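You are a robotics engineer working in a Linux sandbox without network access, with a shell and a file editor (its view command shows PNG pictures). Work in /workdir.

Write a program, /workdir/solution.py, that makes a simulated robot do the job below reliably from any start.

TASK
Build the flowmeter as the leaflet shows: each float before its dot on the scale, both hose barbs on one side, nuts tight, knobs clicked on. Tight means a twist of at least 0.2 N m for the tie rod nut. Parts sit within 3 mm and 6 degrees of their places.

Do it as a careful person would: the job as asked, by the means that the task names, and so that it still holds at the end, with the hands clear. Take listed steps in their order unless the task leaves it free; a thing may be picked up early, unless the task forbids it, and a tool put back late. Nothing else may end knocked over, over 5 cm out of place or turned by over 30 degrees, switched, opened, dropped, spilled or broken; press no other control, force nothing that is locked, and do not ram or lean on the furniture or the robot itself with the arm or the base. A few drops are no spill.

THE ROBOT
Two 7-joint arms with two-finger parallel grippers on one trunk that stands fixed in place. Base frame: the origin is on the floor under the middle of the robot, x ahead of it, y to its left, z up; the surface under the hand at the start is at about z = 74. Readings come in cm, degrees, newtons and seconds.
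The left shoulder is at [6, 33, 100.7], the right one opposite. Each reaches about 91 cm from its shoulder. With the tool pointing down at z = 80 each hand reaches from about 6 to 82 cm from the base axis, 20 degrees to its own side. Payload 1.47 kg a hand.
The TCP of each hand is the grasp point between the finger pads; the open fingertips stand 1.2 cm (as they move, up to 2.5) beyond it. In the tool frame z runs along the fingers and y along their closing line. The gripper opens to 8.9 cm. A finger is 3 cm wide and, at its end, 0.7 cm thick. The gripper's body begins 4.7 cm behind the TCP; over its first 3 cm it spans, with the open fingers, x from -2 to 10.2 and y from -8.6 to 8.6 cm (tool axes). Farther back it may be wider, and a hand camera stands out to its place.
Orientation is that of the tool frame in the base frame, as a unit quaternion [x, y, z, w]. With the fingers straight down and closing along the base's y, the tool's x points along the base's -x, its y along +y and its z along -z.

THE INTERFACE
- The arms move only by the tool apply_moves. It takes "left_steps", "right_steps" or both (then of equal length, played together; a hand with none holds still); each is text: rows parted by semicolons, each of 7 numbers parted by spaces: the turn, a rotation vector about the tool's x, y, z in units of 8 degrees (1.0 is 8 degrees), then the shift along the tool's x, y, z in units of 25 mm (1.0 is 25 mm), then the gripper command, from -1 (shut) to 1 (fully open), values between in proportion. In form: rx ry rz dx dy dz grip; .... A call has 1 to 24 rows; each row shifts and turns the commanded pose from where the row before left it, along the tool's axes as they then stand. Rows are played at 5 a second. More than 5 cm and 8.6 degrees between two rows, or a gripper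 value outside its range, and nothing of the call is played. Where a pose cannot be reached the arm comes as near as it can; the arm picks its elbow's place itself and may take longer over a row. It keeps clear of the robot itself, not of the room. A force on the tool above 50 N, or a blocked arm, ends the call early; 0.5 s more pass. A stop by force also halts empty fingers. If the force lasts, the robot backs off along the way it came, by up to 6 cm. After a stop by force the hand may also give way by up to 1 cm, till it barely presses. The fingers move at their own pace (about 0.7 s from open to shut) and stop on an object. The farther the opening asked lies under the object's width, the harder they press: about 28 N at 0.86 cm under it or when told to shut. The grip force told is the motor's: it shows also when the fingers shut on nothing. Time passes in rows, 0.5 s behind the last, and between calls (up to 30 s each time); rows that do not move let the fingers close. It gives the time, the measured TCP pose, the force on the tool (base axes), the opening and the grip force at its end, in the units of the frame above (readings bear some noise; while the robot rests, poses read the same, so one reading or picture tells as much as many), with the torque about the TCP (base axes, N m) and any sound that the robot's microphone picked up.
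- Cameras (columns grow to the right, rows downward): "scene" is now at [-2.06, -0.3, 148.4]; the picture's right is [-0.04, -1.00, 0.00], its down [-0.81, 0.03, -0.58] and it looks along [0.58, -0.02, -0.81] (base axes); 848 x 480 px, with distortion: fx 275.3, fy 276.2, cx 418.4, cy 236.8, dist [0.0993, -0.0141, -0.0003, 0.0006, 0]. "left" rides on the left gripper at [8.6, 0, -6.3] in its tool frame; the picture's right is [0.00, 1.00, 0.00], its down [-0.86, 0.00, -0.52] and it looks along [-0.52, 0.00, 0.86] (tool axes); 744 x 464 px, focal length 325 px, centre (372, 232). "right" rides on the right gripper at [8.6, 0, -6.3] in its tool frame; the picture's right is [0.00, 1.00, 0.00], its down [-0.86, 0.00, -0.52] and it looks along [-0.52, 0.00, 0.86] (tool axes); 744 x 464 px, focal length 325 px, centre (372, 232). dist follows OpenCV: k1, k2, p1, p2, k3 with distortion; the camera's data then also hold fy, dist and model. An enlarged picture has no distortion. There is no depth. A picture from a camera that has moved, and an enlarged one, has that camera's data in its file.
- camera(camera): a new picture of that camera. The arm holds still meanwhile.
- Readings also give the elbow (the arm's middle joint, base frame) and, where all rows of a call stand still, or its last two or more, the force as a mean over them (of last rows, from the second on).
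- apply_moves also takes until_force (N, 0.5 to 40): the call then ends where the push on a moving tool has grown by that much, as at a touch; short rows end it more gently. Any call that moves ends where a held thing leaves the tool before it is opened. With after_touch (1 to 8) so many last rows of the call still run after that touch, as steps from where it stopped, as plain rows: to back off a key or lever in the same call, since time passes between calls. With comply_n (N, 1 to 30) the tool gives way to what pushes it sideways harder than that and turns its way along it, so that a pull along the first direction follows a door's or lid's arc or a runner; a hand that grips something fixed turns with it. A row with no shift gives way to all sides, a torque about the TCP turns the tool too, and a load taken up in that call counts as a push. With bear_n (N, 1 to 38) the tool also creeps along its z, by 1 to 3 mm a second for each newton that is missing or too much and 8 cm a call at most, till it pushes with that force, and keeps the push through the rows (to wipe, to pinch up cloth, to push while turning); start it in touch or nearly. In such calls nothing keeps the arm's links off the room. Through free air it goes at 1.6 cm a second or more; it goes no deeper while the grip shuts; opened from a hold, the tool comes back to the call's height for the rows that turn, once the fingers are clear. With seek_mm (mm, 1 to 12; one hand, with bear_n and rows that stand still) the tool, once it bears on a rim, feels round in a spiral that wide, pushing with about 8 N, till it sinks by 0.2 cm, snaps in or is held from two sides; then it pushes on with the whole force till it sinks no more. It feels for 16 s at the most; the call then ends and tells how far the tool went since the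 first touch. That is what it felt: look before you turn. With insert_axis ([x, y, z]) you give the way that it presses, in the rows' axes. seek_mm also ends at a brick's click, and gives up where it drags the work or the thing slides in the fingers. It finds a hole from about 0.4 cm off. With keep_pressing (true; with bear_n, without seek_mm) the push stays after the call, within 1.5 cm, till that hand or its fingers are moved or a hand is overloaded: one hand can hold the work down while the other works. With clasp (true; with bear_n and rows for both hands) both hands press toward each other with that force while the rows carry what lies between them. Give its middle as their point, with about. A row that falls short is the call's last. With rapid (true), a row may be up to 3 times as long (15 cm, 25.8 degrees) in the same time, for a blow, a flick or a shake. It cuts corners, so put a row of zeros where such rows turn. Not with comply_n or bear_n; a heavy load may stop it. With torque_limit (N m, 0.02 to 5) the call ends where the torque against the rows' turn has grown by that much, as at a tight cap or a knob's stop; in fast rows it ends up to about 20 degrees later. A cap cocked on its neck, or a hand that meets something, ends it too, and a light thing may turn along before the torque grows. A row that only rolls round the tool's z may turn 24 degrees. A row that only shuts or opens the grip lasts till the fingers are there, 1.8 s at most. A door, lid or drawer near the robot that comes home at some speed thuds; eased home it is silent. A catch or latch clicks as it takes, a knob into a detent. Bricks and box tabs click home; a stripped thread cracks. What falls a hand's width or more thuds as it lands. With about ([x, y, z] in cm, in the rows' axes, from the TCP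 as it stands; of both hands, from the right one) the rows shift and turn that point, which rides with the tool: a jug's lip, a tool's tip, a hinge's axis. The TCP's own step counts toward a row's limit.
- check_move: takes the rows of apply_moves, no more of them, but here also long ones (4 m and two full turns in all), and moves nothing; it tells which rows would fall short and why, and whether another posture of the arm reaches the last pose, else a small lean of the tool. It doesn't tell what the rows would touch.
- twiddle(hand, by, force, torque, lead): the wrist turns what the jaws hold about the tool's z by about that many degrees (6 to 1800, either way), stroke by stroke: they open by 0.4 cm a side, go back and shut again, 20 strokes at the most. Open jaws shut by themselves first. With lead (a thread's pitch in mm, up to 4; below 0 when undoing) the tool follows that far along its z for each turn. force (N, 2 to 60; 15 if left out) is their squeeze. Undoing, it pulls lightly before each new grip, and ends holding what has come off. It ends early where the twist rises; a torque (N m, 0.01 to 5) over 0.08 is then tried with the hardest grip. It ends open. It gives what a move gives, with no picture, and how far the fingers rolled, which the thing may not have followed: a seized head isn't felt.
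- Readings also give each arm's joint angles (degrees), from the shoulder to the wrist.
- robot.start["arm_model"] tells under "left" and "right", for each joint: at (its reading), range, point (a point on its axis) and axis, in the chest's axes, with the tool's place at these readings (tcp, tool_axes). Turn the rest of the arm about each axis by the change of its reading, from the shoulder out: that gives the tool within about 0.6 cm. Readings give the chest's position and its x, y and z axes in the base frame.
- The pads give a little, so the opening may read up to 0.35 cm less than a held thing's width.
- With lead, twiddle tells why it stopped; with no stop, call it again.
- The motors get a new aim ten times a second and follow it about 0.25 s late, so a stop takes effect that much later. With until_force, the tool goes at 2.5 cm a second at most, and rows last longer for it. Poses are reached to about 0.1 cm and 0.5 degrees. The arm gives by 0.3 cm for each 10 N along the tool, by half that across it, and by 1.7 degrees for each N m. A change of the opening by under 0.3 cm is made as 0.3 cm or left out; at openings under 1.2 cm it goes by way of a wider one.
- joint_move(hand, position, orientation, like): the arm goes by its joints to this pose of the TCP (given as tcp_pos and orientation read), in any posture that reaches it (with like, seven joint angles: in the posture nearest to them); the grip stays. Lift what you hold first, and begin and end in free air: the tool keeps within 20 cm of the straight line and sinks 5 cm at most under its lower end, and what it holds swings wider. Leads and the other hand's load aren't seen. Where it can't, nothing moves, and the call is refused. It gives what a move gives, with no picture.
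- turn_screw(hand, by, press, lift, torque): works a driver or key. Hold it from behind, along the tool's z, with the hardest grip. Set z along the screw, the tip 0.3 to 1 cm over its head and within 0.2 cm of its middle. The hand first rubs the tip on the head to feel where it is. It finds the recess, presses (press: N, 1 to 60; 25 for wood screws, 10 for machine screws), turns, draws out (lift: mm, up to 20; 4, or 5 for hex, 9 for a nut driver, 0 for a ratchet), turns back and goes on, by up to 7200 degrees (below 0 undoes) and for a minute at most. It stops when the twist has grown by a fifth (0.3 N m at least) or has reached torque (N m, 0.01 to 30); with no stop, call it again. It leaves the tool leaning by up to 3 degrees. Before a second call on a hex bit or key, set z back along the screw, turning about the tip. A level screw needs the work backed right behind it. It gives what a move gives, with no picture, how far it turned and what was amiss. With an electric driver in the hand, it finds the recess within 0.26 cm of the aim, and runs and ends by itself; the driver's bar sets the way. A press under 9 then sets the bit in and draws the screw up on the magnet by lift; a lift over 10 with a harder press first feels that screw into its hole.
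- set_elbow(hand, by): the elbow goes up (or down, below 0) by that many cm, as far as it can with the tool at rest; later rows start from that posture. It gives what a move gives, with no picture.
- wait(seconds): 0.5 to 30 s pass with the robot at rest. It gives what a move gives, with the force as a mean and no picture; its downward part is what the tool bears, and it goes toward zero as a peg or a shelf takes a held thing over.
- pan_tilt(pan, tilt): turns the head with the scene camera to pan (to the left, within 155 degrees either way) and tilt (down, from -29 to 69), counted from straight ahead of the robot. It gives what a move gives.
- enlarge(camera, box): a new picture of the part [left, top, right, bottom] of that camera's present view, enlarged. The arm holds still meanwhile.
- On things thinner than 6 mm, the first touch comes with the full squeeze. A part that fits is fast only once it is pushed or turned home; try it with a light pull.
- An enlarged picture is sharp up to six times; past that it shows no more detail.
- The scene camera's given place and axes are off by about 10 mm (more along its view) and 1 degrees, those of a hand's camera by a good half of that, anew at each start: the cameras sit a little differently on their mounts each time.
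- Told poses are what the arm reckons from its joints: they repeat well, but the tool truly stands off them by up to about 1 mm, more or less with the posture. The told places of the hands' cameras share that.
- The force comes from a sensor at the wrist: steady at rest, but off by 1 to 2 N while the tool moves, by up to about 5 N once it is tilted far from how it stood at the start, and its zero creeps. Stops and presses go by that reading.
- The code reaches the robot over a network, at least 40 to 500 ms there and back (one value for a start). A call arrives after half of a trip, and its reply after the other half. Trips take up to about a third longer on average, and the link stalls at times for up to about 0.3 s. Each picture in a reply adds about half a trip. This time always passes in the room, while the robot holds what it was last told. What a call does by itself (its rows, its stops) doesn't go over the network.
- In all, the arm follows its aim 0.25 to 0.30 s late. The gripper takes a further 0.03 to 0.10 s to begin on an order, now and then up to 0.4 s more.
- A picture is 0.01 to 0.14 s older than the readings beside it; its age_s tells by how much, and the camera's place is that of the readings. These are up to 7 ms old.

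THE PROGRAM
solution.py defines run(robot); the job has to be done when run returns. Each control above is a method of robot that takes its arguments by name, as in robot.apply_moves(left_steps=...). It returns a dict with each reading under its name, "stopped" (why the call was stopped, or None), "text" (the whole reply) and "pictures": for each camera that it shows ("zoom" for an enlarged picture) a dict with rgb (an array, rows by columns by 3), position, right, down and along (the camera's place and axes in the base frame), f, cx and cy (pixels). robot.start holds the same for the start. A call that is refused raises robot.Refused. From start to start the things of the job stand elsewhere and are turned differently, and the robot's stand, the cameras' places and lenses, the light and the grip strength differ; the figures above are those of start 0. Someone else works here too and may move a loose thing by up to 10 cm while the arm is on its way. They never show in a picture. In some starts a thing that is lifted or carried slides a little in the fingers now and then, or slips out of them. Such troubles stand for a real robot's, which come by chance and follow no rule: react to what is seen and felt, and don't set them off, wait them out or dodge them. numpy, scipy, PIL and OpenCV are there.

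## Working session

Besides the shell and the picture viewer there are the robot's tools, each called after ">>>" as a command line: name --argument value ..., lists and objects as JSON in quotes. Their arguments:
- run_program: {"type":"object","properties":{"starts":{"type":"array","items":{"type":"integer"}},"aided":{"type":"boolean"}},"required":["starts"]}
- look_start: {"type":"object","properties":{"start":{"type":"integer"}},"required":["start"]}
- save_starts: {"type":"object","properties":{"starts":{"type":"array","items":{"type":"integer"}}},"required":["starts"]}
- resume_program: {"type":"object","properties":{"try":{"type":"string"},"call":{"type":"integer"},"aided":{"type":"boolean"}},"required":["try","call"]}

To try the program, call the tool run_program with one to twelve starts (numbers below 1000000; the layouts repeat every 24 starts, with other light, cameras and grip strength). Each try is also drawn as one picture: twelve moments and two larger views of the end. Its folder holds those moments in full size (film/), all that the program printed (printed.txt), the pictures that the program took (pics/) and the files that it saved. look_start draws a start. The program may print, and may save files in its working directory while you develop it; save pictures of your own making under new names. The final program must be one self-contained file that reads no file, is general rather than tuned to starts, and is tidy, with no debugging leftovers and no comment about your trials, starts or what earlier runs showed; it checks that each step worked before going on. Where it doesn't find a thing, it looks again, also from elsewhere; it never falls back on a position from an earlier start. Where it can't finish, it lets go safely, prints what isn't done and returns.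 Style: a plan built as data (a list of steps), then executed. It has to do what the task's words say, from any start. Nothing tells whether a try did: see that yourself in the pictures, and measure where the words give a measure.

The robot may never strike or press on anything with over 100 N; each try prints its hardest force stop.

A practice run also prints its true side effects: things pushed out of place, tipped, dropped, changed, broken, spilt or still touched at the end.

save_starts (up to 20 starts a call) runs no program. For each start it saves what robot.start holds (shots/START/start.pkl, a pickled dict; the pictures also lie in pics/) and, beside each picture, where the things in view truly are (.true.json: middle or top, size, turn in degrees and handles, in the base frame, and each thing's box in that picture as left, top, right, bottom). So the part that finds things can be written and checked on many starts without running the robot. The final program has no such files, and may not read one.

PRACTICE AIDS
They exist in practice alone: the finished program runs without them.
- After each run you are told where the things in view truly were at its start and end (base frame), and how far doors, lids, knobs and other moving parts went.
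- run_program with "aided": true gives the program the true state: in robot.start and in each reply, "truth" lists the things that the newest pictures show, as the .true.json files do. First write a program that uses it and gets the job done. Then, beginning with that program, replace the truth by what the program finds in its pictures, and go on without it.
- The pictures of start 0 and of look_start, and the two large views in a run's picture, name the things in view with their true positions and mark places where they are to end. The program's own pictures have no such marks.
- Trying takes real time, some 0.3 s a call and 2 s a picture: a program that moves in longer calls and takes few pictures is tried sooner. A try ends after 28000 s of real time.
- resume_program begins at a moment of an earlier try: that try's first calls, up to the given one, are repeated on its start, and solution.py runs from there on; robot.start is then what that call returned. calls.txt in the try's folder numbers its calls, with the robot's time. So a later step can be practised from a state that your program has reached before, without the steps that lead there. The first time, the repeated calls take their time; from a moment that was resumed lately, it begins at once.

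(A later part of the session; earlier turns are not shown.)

```bash
cd /workdir; cat src/01_geometry.py src/02_parts.py
```

```text
"""Builds the flowmeter of the leaflet. Lengths are in cm, angles in degrees, forces in N."""
import itertools
from dataclasses import dataclass, field
from functools import cached_property, lru_cache

import cv2
import numpy as np
from scipy.spatial import ConvexHull
from scipy.spatial.transform import Rotation


class Setback(Exception):
    """Something did not go as meant. The step may be tried again."""


# ---------------------------------------------------------------- frames and solids

X, Y, Z = np.eye(3)


def unit(v):
    v = np.asarray(v, float)
    return v / np.maximum(np.linalg.norm(v, axis=-1, keepdims=True), 1e-12)


def wrap(angle):
    return (angle + 180.0) % 360.0 - 180.0


def grid(*axes):
    """All combinations of the given values, one in each row."""
    return np.stack(np.meshgrid(*axes, indexing="ij"), -1).reshape(-1, len(axes)).astype(float)


def spaced(low, high, step):
    return np.linspace(low, high, int(np.ceil(abs(high - low) / step)) + 1)


def frame(position=(0, 0, 0), rotation=None):
    pose = np.eye(4)
    pose[:3, 3] = position
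    if rotation is not None:
        pose[:3, :3] = rotation
    return pose


def shift(x=0.0, y=0.0, z=0.0):
    return frame((x, y, z))


def turn(axis, angle=1.0):
    """The turn by the rotation vector axis * angle."""
    return frame(rotation=cv2.Rodrigues(np.radians(np.asarray(axis, float) * angle))[0])


def nudge(twist):
    """A motion from its three shifts and three turns."""
    return shift(*twist[:3]) @ turn(twist[3:])


def nudges(twists):
    motions = np.tile(np.eye(4), (len(twists), 1, 1))
    motions[:, :3, :3] = Rotation.from_rotvec(twists[:, 3:], degrees=True).as_matrix()
    motions[:, :3, 3] = twists[:, :3]
    return motions


def flat(x, y, z, heading=0.0):
    return shift(x, y, z) @ turn(Z, heading)


def inverse(pose):
    return np.linalg.inv(pose)


def carry(pose, points):
    """The points as moved by one pose, or by each of many."""
    offset = pose[:3, 3] if pose.ndim == 2 else pose[:, None, :3, 3]
    return np.asarray(points, float) @ np.swapaxes(pose[..., :3, :3], -1, -2) + offset


def heading_of(vector):
    return float(np.degrees(np.arctan2(vector[1], vector[0])))


def angle_between(a, b):
    return np.degrees(np.arccos(np.clip(unit(a) @ unit(b), -1, 1)))


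def rotation_vector(pose):
    return Rotation.from_matrix(pose[..., :3, :3]).as_rotvec(degrees=True)


def apart(a, b):
    """The distance and the angle between two poses."""
    return np.linalg.norm(a[:3, 3] - b[:3, 3]), np.linalg.norm(rotation_vector(inverse(a) @ b))


def between(a, b, share):
    return frame(a[:3, 3] + share * (b[:3, 3] - a[:3, 3]), (a @ turn(rotation_vector(inverse(a) @ b), share))[:3, :3])


def segment(a, b, step):
    """Points along a straight edge, with their directions."""
    a, b = np.asarray(a, float), np.asarray(b, float)
    count = max(2, int(np.linalg.norm(b - a) / step + 0.37))
    along = (np.arange(count)[:, None] + 0.5) / count
    return a + along * (b - a), np.tile(unit(b - a), (count, 1))


def circle(radius, height, step):
    count = max(12, int(2 * np.pi * radius / step + 0.37))
    angle = np.arange(count) * 2 * np.pi / count
    cos, sin = np.cos(angle), np.sin(angle)
    return (np.column_stack([radius * cos, radius * sin, np.full(count, height)]),
            np.column_stack([-sin, cos, np.zeros(count)]))


class Box:
    """A solid. Unless it is edged its edges are not looked for; if it is clear it hides nothing."""

    def __init__(self, xs, ys, zs, pose=np.eye(4), edged=True, clear=False):
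        self.low, self.high = np.sort([xs, ys, zs], axis=1).T.astype(float)
        self.pose, self.edged, self.clear = pose, edged, clear

    def distance(self, points):
        out = np.maximum(self.low - points, points - self.high)
        return np.linalg.norm(np.maximum(out, 0), axis=-1) + np.minimum(out.max(-1), 0)

    def edges(self, eye, step):
        corners = grid(*zip(self.low, self.high))
        return [segment(corners[a], corners[a | bit], step) for a in range(8) for bit in (1, 2, 4) if not a & bit]

    def surface(self, step):
        points = grid(*(spaced(low, high, step) for low, high in zip(self.low, self.high)))
        return points[self.distance(points) > -1e-6]


class Lathe:
    """A solid turned about z. Its profile lists (radius, height) anticlockwise."""

    def __init__(self, profile, pose=np.eye(4), edged=True, clear=False):
        self.profile = np.array(profile, float)
        self.pose, self.edged, self.clear = pose, edged, clear
        self.sides = [(a, b) for a, b in zip(self.profile, np.roll(self.profile, -1, 0)) if a[0] or b[0]]
        radius, height = self.profile.T
        self.low = np.array([-radius.max(), -radius.max(), height.min()])
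        self.high = np.array([radius.max(), radius.max(), height.max()])

    def distance(self, points):
        radius, height = np.hypot(points[..., 0], points[..., 1]), points[..., 2]
        nearest, inside = np.full(radius.shape, np.inf), np.zeros(radius.shape, bool)
        for a, b in self.sides:
            (dr, dh), r, h = b - a, radius - a[0], height - a[1]
            along = np.clip((r * dr + h * dh) / (dr * dr + dh * dh), 0, 1)
            nearest = np.minimum(nearest, (r - along * dr) ** 2 + (h - along * dh) ** 2)
            if dh:
                inside ^= ((a[1] > height) != (b[1] > height)) & (r < h * dr / dh)
        return np.sqrt(nearest) * np.where(inside, -1, 1)

    def edges(self, eye, step):
        found = [circle(radius, height, step) for radius, height in self.profile if radius]
        bearing, away = np.arctan2(eye[1], eye[0]), np.hypot(eye[0], eye[1])
        for a, b in self.sides:
            dr, dh = b - a
            if dh > 0 and abs(cos := (a[0] + dr / dh * (eye[2] - a[1])) / (away + 1e-9)) < 1:
                for angle in (bearing - np.arccos(cos), bearing + np.arccos(cos)):
                    out = np.array([np.cos(angle), np.sin(angle), 0])
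                    found.append(segment(a[0] * out + a[1] * Z, b[0] * out + b[1] * Z, step))
        return found

    def surface(self, step):
        return np.vstack([circle(*(a + share * (b - a)), step)[0] for a, b in self.sides
                          for share in spaced(0, 1, step / np.linalg.norm(b - a))[1:]])


def cylinder(radius, bottom, top, pose=np.eye(4), **options):
    return Lathe([(0, bottom), (radius, bottom), (radius, top), (0, top)], pose, **options)


class Ring:
    """A round edge on a surface."""

    def __init__(self, radius, pose):
        self.radius, self.pose = radius, pose

    def edges(self, eye, step):
        return [circle(self.radius, 0.0, step)]


class Line:
    """Straight edges on a surface, from point to point."""

    def __init__(self, *points, pose=np.eye(4)):
        self.points, self.pose = points, pose

    def edges(self, eye, step):
        return [segment(a, b, step) for a, b in zip(self.points, self.points[1:])]


def oblong(xs, ys, pose):
    return Line(*[(xs[i], ys[j], 0) for i, j in ((0, 0), (1, 0), (1, 1), (0, 1), (0, 0))], pose=pose)


class Shape:
    """Solids, and marks on them that show as further edges."""

    def __init__(self, solids, marks=()):
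        self.solids, self.marks = list(solids), list(marks)
        self.opaque = [solid for solid in self.solids if not solid.clear]
        self.corners = np.vstack([carry(s.pose, grid(*zip(s.low, s.high))) for s in self.solids])
        self.low, self.high = self.corners.min(0), self.corners.max(0)
        self.middle, self.radius = (self.low + self.high) / 2, np.linalg.norm(self.high - self.low) / 2

    @cached_property
    def hulls(self):
        """For each solid, points that span it."""
        return [carry(s.pose, s.surface(30.0 if isinstance(s, Box) else 0.6)) for s in self.solids]

    @cached_property
    def cloud(self):
        """Points all over the surface."""
        return np.vstack([carry(s.pose, s.surface(max(0.6, self.radius / 25))) for s in self.solids])

    def distance(self, points, solids=None):
        return np.min([s.distance((points - s.pose[:3, 3]) @ s.pose[:3, :3]) for s in solids or self.solids], axis=0)

    def edges(self, eye, step):
        """Points on all edges and outlines as seen from eye, their directions, and which lie on marks."""
        points, directions, marked = [], [], []
        for piece in [solid for solid in self.solids if solid.edged] + self.marks:
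            for p, d in piece.edges(carry(inverse(piece.pose), eye), step):
                points.append(carry(piece.pose, p))
                directions.append(d @ piece.pose[:3, :3].T)
                marked.append(np.full(len(p), piece in self.marks))
        return np.vstack(points), np.vstack(directions), np.concatenate(marked)

    def hides(self, points, eye, first=0.03):
        """Whether the shape stands between each point and the eye."""
        hidden = np.zeros(len(points), bool)
        rays, length = unit(eye - points), np.linalg.norm(eye - points, axis=1)
        nearest = np.einsum("ij,ij->i", self.middle - points, rays)
        miss = np.linalg.norm(points + np.maximum(nearest, 0)[:, None] * rays - self.middle, axis=1)
        gone, end = np.maximum(first, nearest - self.radius), np.minimum(length, nearest + self.radius)
        live = np.flatnonzero(miss < self.radius)
        for count in range(40):
            if not len(live) or not self.opaque:
                break
            gap = self.distance(points[live] + gone[live, None] * rays[live], self.opaque)
            hidden[live] = gap < -0.003
            gone[live] += np.maximum(gap, 0.02 + 0.015 * count)
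            live = live[~hidden[live] & (gone[live] < end[live])]
        return hidden


# ---------------------------------------------------------------- the things of the job, and the gripper

TABLE = 74.0
TAN, GREY, DARK, WHITE, GREEN, BLUE, RED, GOLD = (1 << k for k in range(8))
COLUMNS, RODS, SLOT = (-3.8, 0.0, 3.8), (-8.0, 8.0), 2.7
FLOOR, DECK, SHOULDER, ROD_TOP = 2.2, 3.6, 13.3, 16.5


@dataclass(eq=False)
class Kind:
    """A sort of thing. Its frame lies at the middle of its bottom; x points to a barb, y to the back."""
    name: str
    shape: Shape
    colour: int = 0           # of a small round part
    patches: tuple = ()       # (points, colours) by which a large thing is searched
    tell: tuple = ()          # (points, colours) that tell which way round it stands
    headings: tuple = (0,)    # turns about z that leave its outline much the same
    width: float = 0.0        # between the fingers
    squeeze: float = 0.0      # the opening asked for when it is held
    opening: float = 0.0      # the opening with which it is approached
    release: float = 0.0      # the opening that lets it go
    zone: tuple = (0.0, 0.0)  # the heights between which it is held
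    offsets: tuple = (0.0,)   # the places along x where it may be held
    round: bool = True
    rise: float = 1.5         # how far it goes straight up from where it was


@dataclass(eq=False)
class Thing:
    kind: Kind
    pose: np.ndarray

    @property
    def middle(self):
        return carry(self.pose, self.kind.shape.middle)


def around(half_length, half_width, sides=slice(None)):
    """Points on the table in front of a footprint, at its ends and behind it."""
    along, across = spaced(-half_length, half_length, 2.5), spaced(-half_width, half_width, 2.5)
    rows = [grid(along, [-half_width - 1.2], [0]), grid([-half_length - 1.5, half_length + 1.5], across, [0]),
            grid(along, [half_width + 1.2], [0])]
    return np.vstack(rows[sides])


def turned(name, profile, colour, **options):
    return Kind(name, Shape([Lathe(profile)]), colour, **options)


def plate(name, clear, marks=(), tell=()):
    return Kind(name, Shape([Box((-5.5, 5.5), (-0.2, 0.2), (0, 10.6), clear=clear)], marks), tell=tell, width=0.4,
                opening=2.0, release=1.0, zone=(9.2, 10.6), offsets=(-1.9, 1.9), round=False, rise=2.6)


METAL = GREY | DARK | WHITE
ALONG_X = turn(Y, 90)
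BASE = Kind("base", Shape(
    [Box((-10.48, 10.48), (-4.97, 4.97), (0, 1.15)), Box((-9.5, 9.5), (-3.4, 3.4), (1.15, DECK))]
    + [Lathe([(0, DECK), (0.89, DECK), (0.89, SHOULDER), (0.4, SHOULDER), (0.4, 16.25), (0.3, ROD_TOP), (0, ROD_TOP)],
             shift(x)) for x in RODS]
    + [cylinder(0.4, 9.5, 11.5, shift(z=2.4) @ ALONG_X, edged=False, clear=True)],
    [Ring(radius, shift(x, 0, DECK - depth)) for x in COLUMNS for radius, depth in ((1.56, 0), (1.41, 0.16))]
    + [oblong((-5.6, 5.6), (y - 0.385, y + 0.385), shift(z=DECK)) for y in (-SLOT, SLOT)]),
    patches=((grid(spaced(-9, 9, 3), (-2.6, 0, 2.6), [DECK]), METAL),
             (grid(spaced(-9.7, 9.7, 4), (-4.3, 4.3), [1.15]), GREY | DARK),
             (grid(RODS, [0], (6, 9, 12)), DARK), (around(10.5, 5.5), TAN)),
    tell=(grid((10.2, 10.6, 11.0), [0], (2.4, 2.55)), GOLD), headings=(0, 180))
BLOCK = Kind("valve block", Shape(
    [Box((-9.48, 9.48), (-1.59, 1.59), (0, 2.4))]
    + [Lathe([(0, 2.4), (0.8, 2.4), (0.8, 2.82), (0.295, 2.82), (0.295, 3.68), (0.19, 3.8), (0, 3.8)], shift(x))
       for x in COLUMNS]
    + [cylinder(0.4, 9.5, 11.5, shift(z=1.2) @ ALONG_X, edged=False, clear=True)],
    [Ring(0.445, shift(x, 0, 2.4)) for x in RODS]),
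    patches=((grid(spaced(-8.7, 8.7, 2), (-1, 1), [2.4]), METAL | GOLD), (grid(COLUMNS, (-0.5, 0.5), [2.8]), GOLD),
             (around(10, 2.2), TAN)),
    tell=(grid((10.2, 10.6, 11.0), [0], (1.2, 1.35)), GOLD), headings=(0, 180),
    width=3.2, opening=4.4, release=4.0, zone=(0.4, 2.4), offsets=(0.0, -2.0, 2.0), round=False)
PEGS = [shift(x, 6.5, 1.5) for x in (-6.5, 0, 6.5)]
RACK = Kind("rack", Shape(
    [Box((-9.5, 9.5), (-9.5, 9.5), (0, 1.5))] + [cylinder(0.65, 0, 2.4, peg, edged=False, clear=True) for peg in PEGS],
    [Ring(0.63, shift(x, y, 1.5)) for x in (-6.5, 0, 6.5) for y in (-7.0, -0.5)]),
    patches=((grid(spaced(-8.5, 8.5, 3), spaced(-8.5, 8.5, 3), [1.5]), GREY | DARK), (around(9.5, 9.5), TAN)),
    headings=(0, 90, 180, 270))
SLOTS = [shift(0, y, 0.6) for y in (-2.8, 2.8)]
STAND = Kind("stand", Shape(
    [Box((-6, 6), (-4, 4), (0, 0.6))]
    + [Box((-6, 6), (side * inner, side * outer), (0.6, 2.4)) for side in (-1, 1)
       for inner, outer in ((1.6, 2.54), (3.08, 4))]),
    patches=((grid(spaced(-5, 5, 2.5), (-3.5, -1.5, 0.5), [2]), GREY | DARK),
             (grid((-4.8, -2, 2, 4.8), [2.6], (7.5, 9, 10.5)), WHITE), (around(6, 4, slice(2)), TAN)))
BOARD = turn(X, 60)
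LEAFLET = Kind("leaflet", Shape(
    [Box((-21.2, 21.2), (0, 30.4), (-0.3, 0), BOARD), Box((-21.2, 21.2), (15, 19.5), (0, 25), edged=False, clear=True),
     Box((-21.2, 21.2), (7, 15), (0, 11), edged=False, clear=True)],
    [oblong((5.6, 19.5), (1.3, 7.85), BOARD)]),
    patches=((carry(BOARD, grid((-20.4, -10, 0, 10, 20.4), (0.6, 9, 18.5, 27.5), [0])), WHITE),
             (carry(BOARD, grid(spaced(6.5, 18.5, 3), (2, 7), [0])), GREY | DARK),
             (grid(spaced(-20, 20, 4), [-1.5], [0]), TAN), (grid((-23.5, 23.5), (1, 4, 7), [0]), TAN)))

DOTS = grid(COLUMNS, [-0.2], [9.55])
SCALE = plate("scale plate", False, tell=(DOTS, BLUE | RED | GOLD))
GUARD = plate("tube guard", True)
TUBE = Kind("flow tube", Shape(
    [cylinder(0.99, 0, 8.9), cylinder(1.0, 8.9, 10.5, edged=False, clear=True)],
    [Ring(1.0, shift(z=height)) for height in (2.0, 2.52, 10.0, 10.39)]),
    width=2.0, opening=4.0, release=2.8, zone=(8.0, 10.5), rise=3.2)
CUP = turned("seal cup", [(0.4, 0), (1.385, 0), (1.385, 2.3), (1.18, 2.3), (1.035, 2.16), (1.035, 0.4), (0.4, 0.4)],
             GREEN, width=2.8, squeeze=2.3, opening=4.2, release=3.3, zone=(0.2, 2.3))
FLOATS = {colour: turned(f"{name} float", [(0, 0), (0.36, 0), (0.6, 0.42), (0.6, 2.1), (0.5, 2.2), (0, 2.2)], colour,
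                         width=1.2, opening=2.8, release=2.0, zone=(0.45, 2.1))
          for name, colour in (("blue", BLUE), ("red", RED), ("gold", GOLD))}
STOP = turned("float stop", [(0, 0), (0.52, 0), (0.66, 0.12), (0.66, 0.7), (1, 0.7), (1, 1.6), (0.8, 1.8), (0, 1.8)],
              WHITE, width=2.0, opening=3.6, release=2.8, zone=(0.7, 1.6))
NUT = turned("nut", [(0.46, 0), (0.85, 0), (0.85, 0.36), (1.3, 0.36), (1.3, 1.4), (0.49, 1.4), (0.46, 1.32)],
             GOLD, width=2.55, opening=4.1, release=3.4, zone=(0.36, 1.4))
KNOB = turned("knob", [(0.4, 0), (1, 0), (1, 1.6), (0.88, 1.75), (0, 1.75), (0, 1.1), (0.4, 1.1)],
              DARK, width=2.0, opening=3.6, release=2.8, zone=(0.2, 1.6))
SMALL = [CUP, *FLOATS.values(), STOP, NUT, KNOB]

FULL_OPENING = 8.87
BODY = Shape([Box((-2.7, 2.7), (-5.2, 5.2), (-9, -4.7)), Box((-3.7, 3.7), (-5.3, 5.3), (-18, -9)),
              cylinder(4.6, -30, -18), Box((-5.5, -3), (-1.7, 1.7), (-12, -8.3)),
              Box((3, 8.5), (-1, 1), (-12.3, -8)), Box((7.5, 11.1), (-1.4, 1.4), (-9.8, -6.3))])
FINGERS_DOWN = turn(Y, 180)


def fingertip(opening):
    """How far the fingertips stand beyond the TCP."""
    return np.sqrt(5.41 ** 2 - (opening / 2 - 0.92) ** 2) - 2.89


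@lru_cache(maxsize=64)
def fingers(opening):
    """The fingers and their links, marked where the hand's own camera sees sharp edges."""
    tip, half, solids, marks = fingertip(opening), opening / 2, [], []
    for side in (-1, 1):
        at = shift(0, side * half, tip)
        solids += [Box((-x, x), (side * inner, side * outer), heights, at, edged=False) for x, inner, outer, heights in (
            (1.57, 0, 0.7, (-4.1, 0)), (0.85, 0.7, 1.35, (-4.1, -0.9)), (1.35, 0.2, 2.4, (-5.3, -3.9)),
            (1.35, 0.2, min(5.2 - 0.05 * opening, 8.6 - half), (-8.5 - tip, -5.1)))]
        marks += [Line(*[(x, side * y, z) for x, y, z in line], pose=at) for line in (
            ((1.574, 0.7, -0.5), (1.574, 0.7, -3.6)), ((1.454, 0.25, -0.143), (1.454, 0.6, -0.143)),
            ((1.457, 0, -0.7), (1.457, 0, -3.4)), ((-1.457, 0, -0.7), (-1.457, 0, -3.4)),
            ((1, 0, -0.17), (-1, 0, -0.17)))]
    return Shape(solids, marks)
```

```bash
cd /workdir; cat src/03_fitting.py src/05_kinematics.py dev/common.py dev/lib.py
```

```text
# ---------------------------------------------------------------- pictures, and shapes fitted to them

class Picture:
    """The pixels of a picture without distortion, and the maps made from them."""

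    def __init__(self, data):
        self.rgb = np.ascontiguousarray(data["rgb"], dtype=np.uint8)
        self.f, self.centre = float(data["f"]), np.array([data["cx"], data["cy"]], float)
        self.size = np.array(self.rgb.shape[1::-1])
        axes = Rotation.from_matrix(np.column_stack([data["right"], data["down"], data["along"]])).as_matrix()
        self.told = frame(data["position"], axes)
        self.tone = cv2.GaussianBlur(np.log(self.rgb.astype(np.float32) + 20), (0, 0), 0.8)
        self.maps = {}

    def edge_maps(self, slack):
        """For eight directions: how well an edge within slack pixels runs that way."""
        if slack not in self.maps:
            dx, dy = (cv2.Sobel(self.tone, cv2.CV_32F, *order, scale=1 / 8) for order in ((1, 0), (0, 1)))
            xx, yy, xy = (cv2.GaussianBlur((a * b).sum(2), (0, 0), 1.0) for a, b in ((dx, dx), (dy, dy), (dx, dy)))
            disc = cv2.getStructuringElement(cv2.MORPH_ELLIPSE, (2 * slack + 1,) * 2)
            maps = []
            for angle in np.arange(8) * np.pi / 4:
                energy = np.maximum((xx - yy) * np.cos(angle) + 2 * xy * np.sin(angle) - 0.5 * (xx + yy), 0)
                strength = cv2.dilate(energy / (energy + 0.03 ** 2), disc)
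                maps.append(cv2.GaussianBlur(strength, (0, 0), 0.6 * slack + 0.3))
            maps = np.array(maps, np.float32)
            self.maps[slack] = maps - 0.5 * maps.mean(0)
        return self.maps[slack]


class View:
    """A picture, where its camera stood, and the (shape, pose) pairs that may be in the way."""

    def __init__(self, picture, camera, screens=()):
        self.picture, self.camera, self.screens = picture, camera, list(screens)
        self.eye = camera[:3, 3]

    def depth(self, points):
        return (points - self.eye) @ self.camera[:3, 2]

    def project(self, points):
        seen = (points - self.eye) @ self.camera[:3, :3]
        return self.picture.centre + self.picture.f * seen[..., :2] / np.maximum(seen[..., 2:], 0.5)

    def rays(self, pixels):
        across = (np.asarray(pixels, float) - self.picture.centre) / self.picture.f
        return np.concatenate([across, np.ones_like(across[..., :1])], -1) @ self.camera[:3, :3].T

    def at_height(self, pixels, height):
        rays = self.rays(pixels)
        return self.eye + rays * (height - self.eye[2]) / np.minimum(rays[..., 2:], -1e-3)

    def inside(self, pixels, margin=0.0):
        return np.all((pixels >= margin) & (pixels <= self.picture.size - 1 - margin), axis=-1)

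    def scale(self, point):
        """Pixels to the cm at that point."""
        return self.picture.f / max(self.depth(point), 1.0)

    def screened(self, points):
        hidden = np.zeros(len(points), bool)
        for shape, pose in self.screens:
            back, live = inverse(pose), np.flatnonzero(~hidden)
            hidden[live] = shape.hides(carry(back, points[live]), carry(back, self.eye))
        return hidden

    def sample(self, image, pixels):
        """The image at any array of pixel places."""
        flat_list = pixels.reshape(-1, 2).astype(np.float32)
        count = len(flat_list)
        grid = np.resize(flat_list, (count // 4096 + 1, min(4096, count + 1), 2))
        values = cv2.remap(image, grid, None, cv2.INTER_LINEAR, borderMode=cv2.BORDER_REPLICATE)
        return values.reshape((-1,) + image.shape[2:])[:count].reshape(pixels.shape[:-1] + image.shape[2:])

    def outline(self, shape, pose, spacing=5.0, margin=2.0):
        """The edge points that should show (in the shape's frame), their pixels and the edges' normals."""
        eye = carry(inverse(pose), self.eye)
        step = max(spacing / self.scale(carry(pose, shape.middle)), shape.radius / 150)
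        points, directions, marked = shape.edges(eye, step)
        placed = carry(pose, points)
        pixels = self.project(placed)
        along = self.project(placed + 0.01 * directions @ pose[:3, :3].T) - pixels
        keep = np.flatnonzero(self.inside(pixels, margin) & (self.depth(placed) > 2)
                              & (np.linalg.norm(along, axis=1) > 0.002 * self.picture.f / self.depth(placed)))
        keep = keep[~shape.hides(points[keep], eye, np.where(marked[keep], 0.45, 0.03))]
        keep = keep[~self.screened(placed[keep])]
        return points[keep], pixels[keep], unit(along[keep, ::-1] * (1, -1))

    def nearest_edges(self, pixels, normals, reach):
        """How far along each normal the likeliest edge lies, and how clear it is (0 to 1)."""
        if not len(pixels):
            return np.zeros(0), np.zeros(0)
        offsets = np.arange(-np.ceil(reach) - 2, np.ceil(reach) + 2.1, 0.5)
        beside = normals[:, None, None, ::-1] * (1, -1) * np.arange(-2, 3)[:, None]
        places = pixels[:, None, None] + normals[:, None, None] * offsets[:, None, None] + beside
        profile = self.sample(self.picture.tone, places).mean(2)
        slope = np.linalg.norm(profile[:, 2:] - profile[:, :-2], axis=2)
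        before, here, after, offsets = slope[:, :-2], slope[:, 1:-1], slope[:, 2:], offsets[2:-2]
        clear = np.where((here >= before) & (here > after), np.clip((here - 0.012) / (here + 0.04), 0, 1), 0)
        best = np.argmax(clear * np.sqrt(here) * np.exp(-2 * (offsets / reach) ** 2), axis=1)
        pick = np.arange(len(pixels)), best
        bend = np.minimum(before[pick] - 2 * here[pick] + after[pick], -1e-9)
        return offsets[best] + np.clip(0.25 * (before[pick] - after[pick]) / bend, -0.5, 0.5), clear[pick]

    def support(self, shape, pose, tolerance=0.04):
        """The share of the shape's edges that the picture shows in place, and how many were tested."""
        _, pixels, normals = self.outline(shape, pose)
        slack = 0.6 + tolerance * self.scale(carry(pose, shape.middle))
        offset, clear = self.nearest_edges(pixels, normals, 2 * slack)
        hits = np.minimum(2.5 * clear, 1) * np.exp(-0.5 * (offset / slack) ** 4)
        return float(hits.sum() / (len(hits) + 3)), len(hits)


def align(scene, spread, reaches, start=None):
    """Fits numbers to pictures. scene(numbers) lists (view, shape, pose); spread is their doubt about zero."""
    spread = np.asarray(spread, float)
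    numbers = np.zeros(len(spread)) if start is None else np.array(start, float)
    for reach in reaches:
        matches = []
        for view, shape, pose in scene(numbers):
            points, pixels, normals = view.outline(shape, pose)
            offset, clear = view.nearest_edges(pixels, normals, reach)
            matches.append((points, normals, (pixels * normals).sum(1) + offset, clear))

        def misfit(numbers):
            return np.concatenate([(view.project(carry(pose, points)) * normals).sum(1) - found for
                                   (view, _, pose), (points, normals, found, _) in zip(scene(numbers), matches)])

        error, clear = misfit(numbers), np.concatenate([match[3] for match in matches])
        slopes = np.column_stack([(misfit(numbers + 1e-3 * step) - error) / 1e-3 for step in np.eye(len(spread))])
        change = np.zeros(len(spread))
        for width in np.linspace(0.6, 0.25, 6) * reach:
            weighted = slopes.T * clear / (1 + ((error + slopes @ change) / width) ** 2) ** 2 / 4
            change = -np.linalg.solve(weighted @ slopes + np.diag(spread ** -2),
                                      weighted @ error + numbers / spread ** 2)
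        numbers += change
    return numbers


def edge_scores(view, shape, pose, motions, slack):
    """How well the shape's edges meet the picture's after each of many small motions in its frame."""
    points, pixels, normals = view.outline(shape, pose, spacing=max(4, 1.5 * slack), margin=-40)
    if len(points) < 8:
        return np.zeros(len(motions))
    thin = max(1, len(points) // 250)
    points, normals = points[::thin], normals[::thin]
    way = np.round(np.arctan2(normals[:, 1], normals[:, 0]) * 8 / np.pi).astype(int) % 8
    maps, scores = view.picture.edge_maps(slack), []
    for some in np.array_split(pose @ motions, len(motions) // 2000 + 1):
        moved = np.round(view.project(points @ some[:, :3, :3].transpose(0, 2, 1) + some[:, None, :3, 3])).astype(int)
        inside = view.inside(moved)
        moved *= inside[..., None]
        scores.append((maps[way, moved[..., 1], moved[..., 0]] * inside).sum(1) / (len(points) + 8))
    return np.concatenate(scores)


@dataclass
class Fit:
    pose: np.ndarray
    support: float
    tested: int


def fit(views, shape, guess, doubt, pivot=None, tries=3):
    """The pose near the guess that the views show. doubt holds three shifts and three turns in the pivot's frame."""
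    doubt = np.asarray(doubt, float)
    free = np.flatnonzero(doubt)
    pivot = frame(carry(guess, shape.middle)) if pivot is None else pivot
    inner = inverse(guess) @ pivot
    scale = max(view.scale(pivot[:3, 3]) for view in views)
    arm = np.linalg.norm(shape.corners - inner[:3, 3], axis=1).max()
    travel = doubt[free] * scale * np.where(free < 3, 1, np.radians(0.7 * arm))
    slack = next((s for s in (2, 3, 4, 6, 9) if np.prod(2 * np.floor(travel / s / 1.5) + 1) < 12000), 13)
    axes = [np.linspace(-1, 1, 2 * n + 1) * d * bool(n) for n, d in zip((travel / slack / 1.5).astype(int), doubt[free])]
    twists = np.zeros((np.prod([len(a) for a in axes]), 6))
    twists[:, free] = np.stack(np.meshgrid(*axes), -1).reshape(-1, len(free))
    motions = np.tile(np.eye(4), (len(twists), 1, 1))
    motions[:, :3, :3], motions[:, :3, 3] = Rotation.from_rotvec(twists[:, 3:], degrees=True).as_matrix(), twists[:, :3]
    scores = sum(edge_scores(view, shape, guess, inner @ motions @ inverse(inner), slack) for view in views)
    scores *= 1 - 0.1 * ((twists[:, free] / doubt[free]) ** 2).mean(1)

    def posed(numbers):
        return pivot @ nudge(np.bincount(free, numbers, 6)) @ inverse(inner)

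    fits = []
    for _ in range(tries):
        best = np.argmax(scores)
        if fits and scores[best] < 0.8 * top:
            break
        top = top if fits else max(scores[best], 1e-6)
        start = twists[best, free]
        scores[(np.abs(twists[:, free] - start) / doubt[free] * travel).max(1) < 3.2 * slack] = -1
        reaches = [r for r in (14, 9, 6, 4) if r <= 2 * slack] + [3, 2.5, 2]
        pose = posed(align(lambda n: [(view, shape, posed(n)) for view in views], doubt[free], reaches, start))
        shares, counts = np.array([view.support(shape, pose) for view in views]).T
        fits.append(Fit(pose, float(shares @ counts / max(counts.sum(), 1)), int(counts.sum())))
    return max(fits, key=lambda found: found.support)


# ---------------------------------------------------------------- the arm's joints

class Chain:
    """The joints of one arm. Postures are arrays of seven angles; all methods take many at once."""

    def __init__(self, model, chest):
        self.at, self.range = np.array(model["at"]), np.array(model["range"])
        self.points = carry(chest, model["point"])
        self.axes = unit(np.array(model["axis"]) @ chest[:3, :3].T)
        self.tool = chest @ frame(model["tcp"], Rotation.from_matrix(np.transpose(model["tool_axes"])).as_matrix())
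        self.shoulder = self.points[0]
        self.cross = np.array([np.cross(np.eye(3), axis) for axis in self.axes])

    def forward(self, postures):
        """The tool's poses, and each joint's point and axis."""
        count = len(postures)
        rotation, offset = np.tile(np.eye(3), (count, 1, 1)), np.zeros((count, 3))
        points, axes = np.empty((count, 7, 3)), np.empty((count, 7, 3))
        angles = np.radians(postures - self.at)[..., None, None]
        for k, cross in enumerate(self.cross):
            points[:, k], axes[:, k] = rotation @ self.points[k] + offset, rotation @ self.axes[k]
            rotation = rotation @ (np.eye(3) + np.sin(angles[:, k]) * cross + (1 - np.cos(angles[:, k])) * cross @ cross)
            offset = points[:, k] - rotation @ self.points[k]
        poses = np.tile(np.eye(4), (count, 1, 1))
        poses[:, :3, :3], poses[:, :3, 3] = rotation, offset
        return poses @ self.tool, points, axes

    def solve(self, poses, seeds=None):
        """Postures with the elbow up for these poses, and whether each is reached with room in all joints."""
        poses = np.asarray(poses).reshape(-1, 4, 4)
        if seeds is None:
            away = poses[:, :3, 3] - 20 * poses[:, :3, 2] - self.shoulder
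            postures = np.tile([0.0, 10.0, 0.0, 100.0, 0.0, 80.0, 0.0], (len(poses), 1))
            postures[:, 0] = np.degrees(np.arctan2(away[:, 1], away[:, 0])) * np.sign(self.axes[0, 2])
            tool, _, axes = self.forward(postures)
            wanted = poses[:, :3, 0]
            postures[:, 6] = np.degrees(np.arctan2((np.cross(tool[:, :3, 0], wanted) * axes[:, 6]).sum(1),
                                                   (tool[:, :3, 0] * wanted).sum(1)))
        else:
            postures = np.array(np.broadcast_to(seeds, (len(poses), 7)), float)
        low, high = self.range[:, 0] + JOINT_MARGIN, self.range[:, 1] - JOINT_MARGIN
        for count in range(30):
            tool, points, axes = self.forward(postures)
            error = np.hstack([poses[:, :3, 3] - tool[:, :3, 3], 20 * np.radians(rotation_vector(
                poses[:, :3, :3] @ tool[:, :3, :3].transpose(0, 2, 1)))])
            size = np.linalg.norm(error, axis=1)
            if size.max() < 0.02 and count > 5:
                break
            slopes = np.concatenate([np.cross(axes, tool[:, None, :3, 3] - points), 20 * axes], axis=2)
            back = slopes @ np.linalg.inv(slopes.transpose(0, 2, 1) @ slopes + 2 * np.eye(6))
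            pull = -np.radians(postures) * (0, 0, 0.6, 0, 0.15, 0, 0) * (count < 18 and seeds is None)
            wish = error * np.minimum(1, 15 / (size + 1e-9))[:, None] - np.einsum("nji,nj->ni", slopes, pull)
            postures += np.degrees(np.clip(np.einsum("nji,ni->nj", back, wish) + pull, -0.5, 0.5))
            postures[:, 6] = wrap(postures[:, 6])
            postures[:, :6] = np.clip(postures[:, :6], low[:6], high[:6])
        stretch = np.linalg.norm(points[:, 4] - self.shoulder, axis=1)
        return postures, (size < 0.1) & (stretch < FULL_STRETCH) & (np.abs(postures[:, 6]) < high[6])


JOINT_MARGIN = 8.0
FULL_STRETCH = 63.5
import sys,pickle,glob,json,time
sys.path.insert(0,'/workdir')
from mont import mont
for f in sorted(glob.glob('/workdir/src/[0-9]*.py')):
    exec(compile(open(f).read(),f,'exec'))
np.set_printoptions(precision=3,suppress=True,linewidth=160)
def draw(view,items,col=(255,0,255),im=None):
    im=view.picture.rgb.copy() if im is None else im
    for shape,pose in items:
        _,px,n=view.outline(shape,pose,spacing=4)
        for u in px: cv2.circle(im,(int(round(u[0]*16)),int(round(u[1]*16))),10,col,-1,cv2.LINE_AA,4)
    return im
def geofit(items,G,x,sp,fixed=(),reaches=(8,6,4,3,3,2.5,2,2),gs=.15):
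    """items(x) -> [(view, shapefn, pose)]"""
    keys=[k for k in G if k not in fixed]; nx=len(x); x=np.array(x,float)
    for reach in reaches:
        M=[]
        for v,sf,p in items(x):
            s=sf(G);eye=carry(inverse(p),v.eye); step=max(5/v.scale(carry(p,s.middle)),s.radius/150)
            pts,px,n=v.outline(s,p); off,cl=v.nearest_edges(px,n,reach)
            from scipy.spatial import cKDTree
            idx=cKDTree(s.edges(eye,step)[0]).query(pts)[1]
            M.append((eye,step,idx,n,(px*n).sum(1)+off,cl,pts))
        def res(x,g=None):
            return np.concatenate([(v.project(carry(p,pts if g is None else sf(g).edges(e,st)[0][idx]))*n).sum(1)-fo for (v,sf,p),(e,st,idx,n,fo,cl,pts) in zip(items(x),M)])
        r=res(x); J=np.column_stack([(res(x+1e-4*e)-r)/1e-4 for e in np.eye(nx)]+[(res(x,{**G,k:G[k]+1e-7})-r)/1e-7 for k in keys]); cl=np.concatenate([m[5] for m in M]); d=np.zeros(J.shape[1])
        P=np.r_[np.array(sp,float)**-2,np.ones(len(keys))/gs**2]
        for _ in range(8):
            W=J.T*cl/(1+((r+J@d)/(.3*reach))**2)**2/4; d=-np.linalg.solve(W@J+np.diag(P),W@r+P*np.r_[x,np.zeros(len(keys))])
        x=x+d[:nx]; G={**G,**{k:G[k]+e for k,e in zip(keys,d[nx:])}}
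    print({k:round(float(v),3) for k,v in G.items()},'med',np.median(abs(r)))
    return G,x
import numpy as np, pickle
from scipy.spatial.transform import Rotation as Rot
Z=np.array([0,0,1.])
def rz(a): return Rot.from_euler('z',a,degrees=True).as_matrix()
def down(yaw=0,tilt=0,roll=0):
    """yaw 0: camera toward the robot; tilt>0: fingers point away from the camera side"""
    return rz(yaw)@np.diag([-1,1,-1.])@Rot.from_euler('y',-tilt,degrees=True).as_matrix()@Rot.from_euler('x',roll,degrees=True).as_matrix()
class Dev:
    def __init__(s,robot):
        s.r=robot; s.st=dict(robot.start); s.g={h:float(np.clip(s.st[h+'_width']/8.87*2-1,-1,1)) for h in('left','right')}; s.n=0; s.log=[]
    def upd(s,r):
        s.st.update(r); return r
    def pose(s,h): return np.array(s.st[h+'_tcp_pos']),Rot.from_quat(s.st[h+'_orientation']).as_matrix()
    def rows(s,h,p,R,step=4.5,ang=8,g=None):
        p0,R0=s.pose(h)
        if R is None: R=R0
        p=np.array(p,float)
        rv=Rot.from_matrix(R0.T@R).as_rotvec(degrees=True)
        n=int(max(1,np.ceil(np.linalg.norm(p-p0)/step),np.ceil(np.linalg.norm(rv)/ang)))
        out=[];Rk=R0
        for k in range(n):
            d=Rk.T@(p-p0)/n
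            out.append(list(rv/n/8)+list(d/2.5)+[s.g[h]])
            Rk=Rk@Rot.from_rotvec(rv/n,degrees=True).as_matrix()
        return out
    def play(s,h,rows,**kw):
        for i in range(0,len(rows),24):
            r=s.upd(s.r.apply_moves(**{h+'_steps':';'.join(' '.join('%.5f'%v for v in row) for row in rows[i:i+24])},**kw))
            if r['stopped']: break
        return r
    def go(s,h,p,R=None,step=4.5,ang=8,w=None,**kw):
        if w is not None: s.g[h]=w/8.87*2-1
        r=s.play(h,s.rows(h,p,R,step,ang),**kw)
        e=np.linalg.norm(s.pose(h)[0]-p)
        if e>0.3 and not kw: print('short',h,np.round(p,1),s.pose(h)[0],s.extra())
        return r
    def by(s,h,d,**kw): return s.go(h,s.pose(h)[0]+d,**kw)
    def grip(s,h,w):
        s.g[h]=float(np.clip(w/8.87*2-1,-1,1)); return s.play(h,[[0]*6+[s.g[h]]])
    def pic(s,c,box=None,name=None):
        r=s.r.camera(camera=c) if box is None else s.r.enlarge(camera=c,box=[int(round(b)) for b in box])
        p=r['pictures'][c if box is None else 'zoom']
        s.log.append(dict(cam=c,name=name,box=box,pic=p,state={k:v for k,v in s.st.items() if k not in('pictures','text','arm_model')}))
        return p
    def px(s,h,P):
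        p,R=s.pose(h); q=R.T@(np.array(P)-p)-[8.6,0,-6.3]
        z=q@[-0.517,0,0.856]
        return np.array([372+325.4*q[1]/z,232+325.4*(q@[-0.856,0,-0.517])/z]),z
    def zoom(s,h,P,size,name=None):
        c,z=s.px(h,P); hh=max(size*325.4/z/2,39); hw=hh*744/464
        c=np.clip(c,[hw,hh],[744-hw,464-hh])
        return s.pic(h,[c[0]-hw,c[1]-hh,c[0]+hw,c[1]+hh],name)
    def aim(s,h,P,d,R):
        """TCP so that the camera looks at P from d"""
        return np.array(P)-R@(np.array([8.6,0,-6.3])+d*np.array([-0.517,0,0.856]))
    def save(s): pickle.dump(s.log,open('log.pkl','wb'))
    def brief(s,h,tag=''):
        t=s.st; print(tag,'t%.1f'%t['time_s'],t[h+'_tcp_pos'],'F',t[h+'_force'],'M',t[h+'_moment'],'w',t[h+'_width'],'gf',t[h+'_gripper_force'],t['stopped'],[l for l in t['text'].split('\n') if not l.startswith(('left','right','time_s','chest','head'))])
    def jm(s,h,p,R):
        if not hasattr(s,'ch'):
            st=s.r.start; s.ch={k:Chain(pickle.loads(ARM)[k] if 'arm_model' not in st else st['arm_model'][k],frame(st['chest position'],np.array(st['chest axes']).T)) for k in('left','right')}
        q,ok=s.ch[h].solve(frame(p,R)); t=s.st['time_s']
        r=s.upd(s.r.joint_move(hand=h,position=[float(v) for v in p],orientation=[float(v) for v in Rot.from_matrix(R).as_quat()],like=[float(v) for v in q[0]]))
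        print('jm',q[0].round(),ok,s.st[h+'_joint angles'],'dt %.1f'%(s.st['time_s']-t),s.pose(h)[0]-p,s.extra())
    def extra(s): return [l[:170] for l in s.st['text'].split('\n') if not l.startswith(('left','right','time_s','chest','head'))]
    def b(s,h,tag=''):
        t=s.st; print(tag,'t%.0f'%t['time_s'],t[h+'_tcp_pos'],'F',t[h+'_force'],'M',t[h+'_moment'],'w',t[h+'_width'],'gf',t[h+'_gripper_force'],s.extra() or '')
    def rest(s,h,tag=''):
        s.upd(s.r.wait(seconds=0.5)); s.b(h,tag)
    def tr(s,*names):
        print([(t['name'],t['centre'],t['yaw'],t['tilt']) for t in s.st.get('truth',{}).get('things',s.st.get('truth')) if any(n in t['name'] for n in names)] if isinstance(s.st.get('truth'),dict) else [(t['name'],t['centre'],t['yaw'],t['tilt']) for t in s.st['truth'] if any(n in t['name'] for n in names)])
    def fine(s,h,p,R,log=False):
        s.go(h,p,R)
        for k in range(3):
            e=s.pose(h)[0]-p; a=np.degrees(Rot.from_matrix(R.T@s.pose(h)[1]).magnitude())
            if log: print('  err',e.round(2),round(a,2))
            if np.abs(e).max()<0.03 and a<.2: break
            s.go(h,p,R)
    def push(s,h,dz,**kw):
        R=s.pose(h)[1]; n=max(1,int(abs(dz)/.25+.5)); return s.play(h,[[0,0,0]+list(R.T@[0,0,dz/n]/2.5)+[s.g[h]]]*n,**kw)
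    def probe(s,h,n,dz=.15,lim=25):
        out=[]
        for k in range(n):
            s.push(h,-dz); F=s.st[h+'_force']; out.append('%.2f:%.0f(%.0f,%.0f)%s'%(s.pose(h)[0][2],F[2],F[0],F[1],s.extra() or ''))
            if F[2]>lim: break
        print('  probe',' '.join(out))
    def fetch(s,h,P,R,w,hi=102):
        s.go(h,[*s.pose(h)[0][:2],hi]); s.go(h,[P[0],P[1],hi-3],R,w=w); s.fine(h,np.add(P,[0,0,3]),R); s.go(h,P,R,step=1); s.grip(h,0); s.b(h,'grip'); s.push(h,3); s.b(h,'up'); s.go(h,[P[0],P[1],hi],R)
    def near(s,h,name,size=5): 
        p,R=s.pose(h); s.zoom(h,p+2.6*R[:,2],size,name)
```

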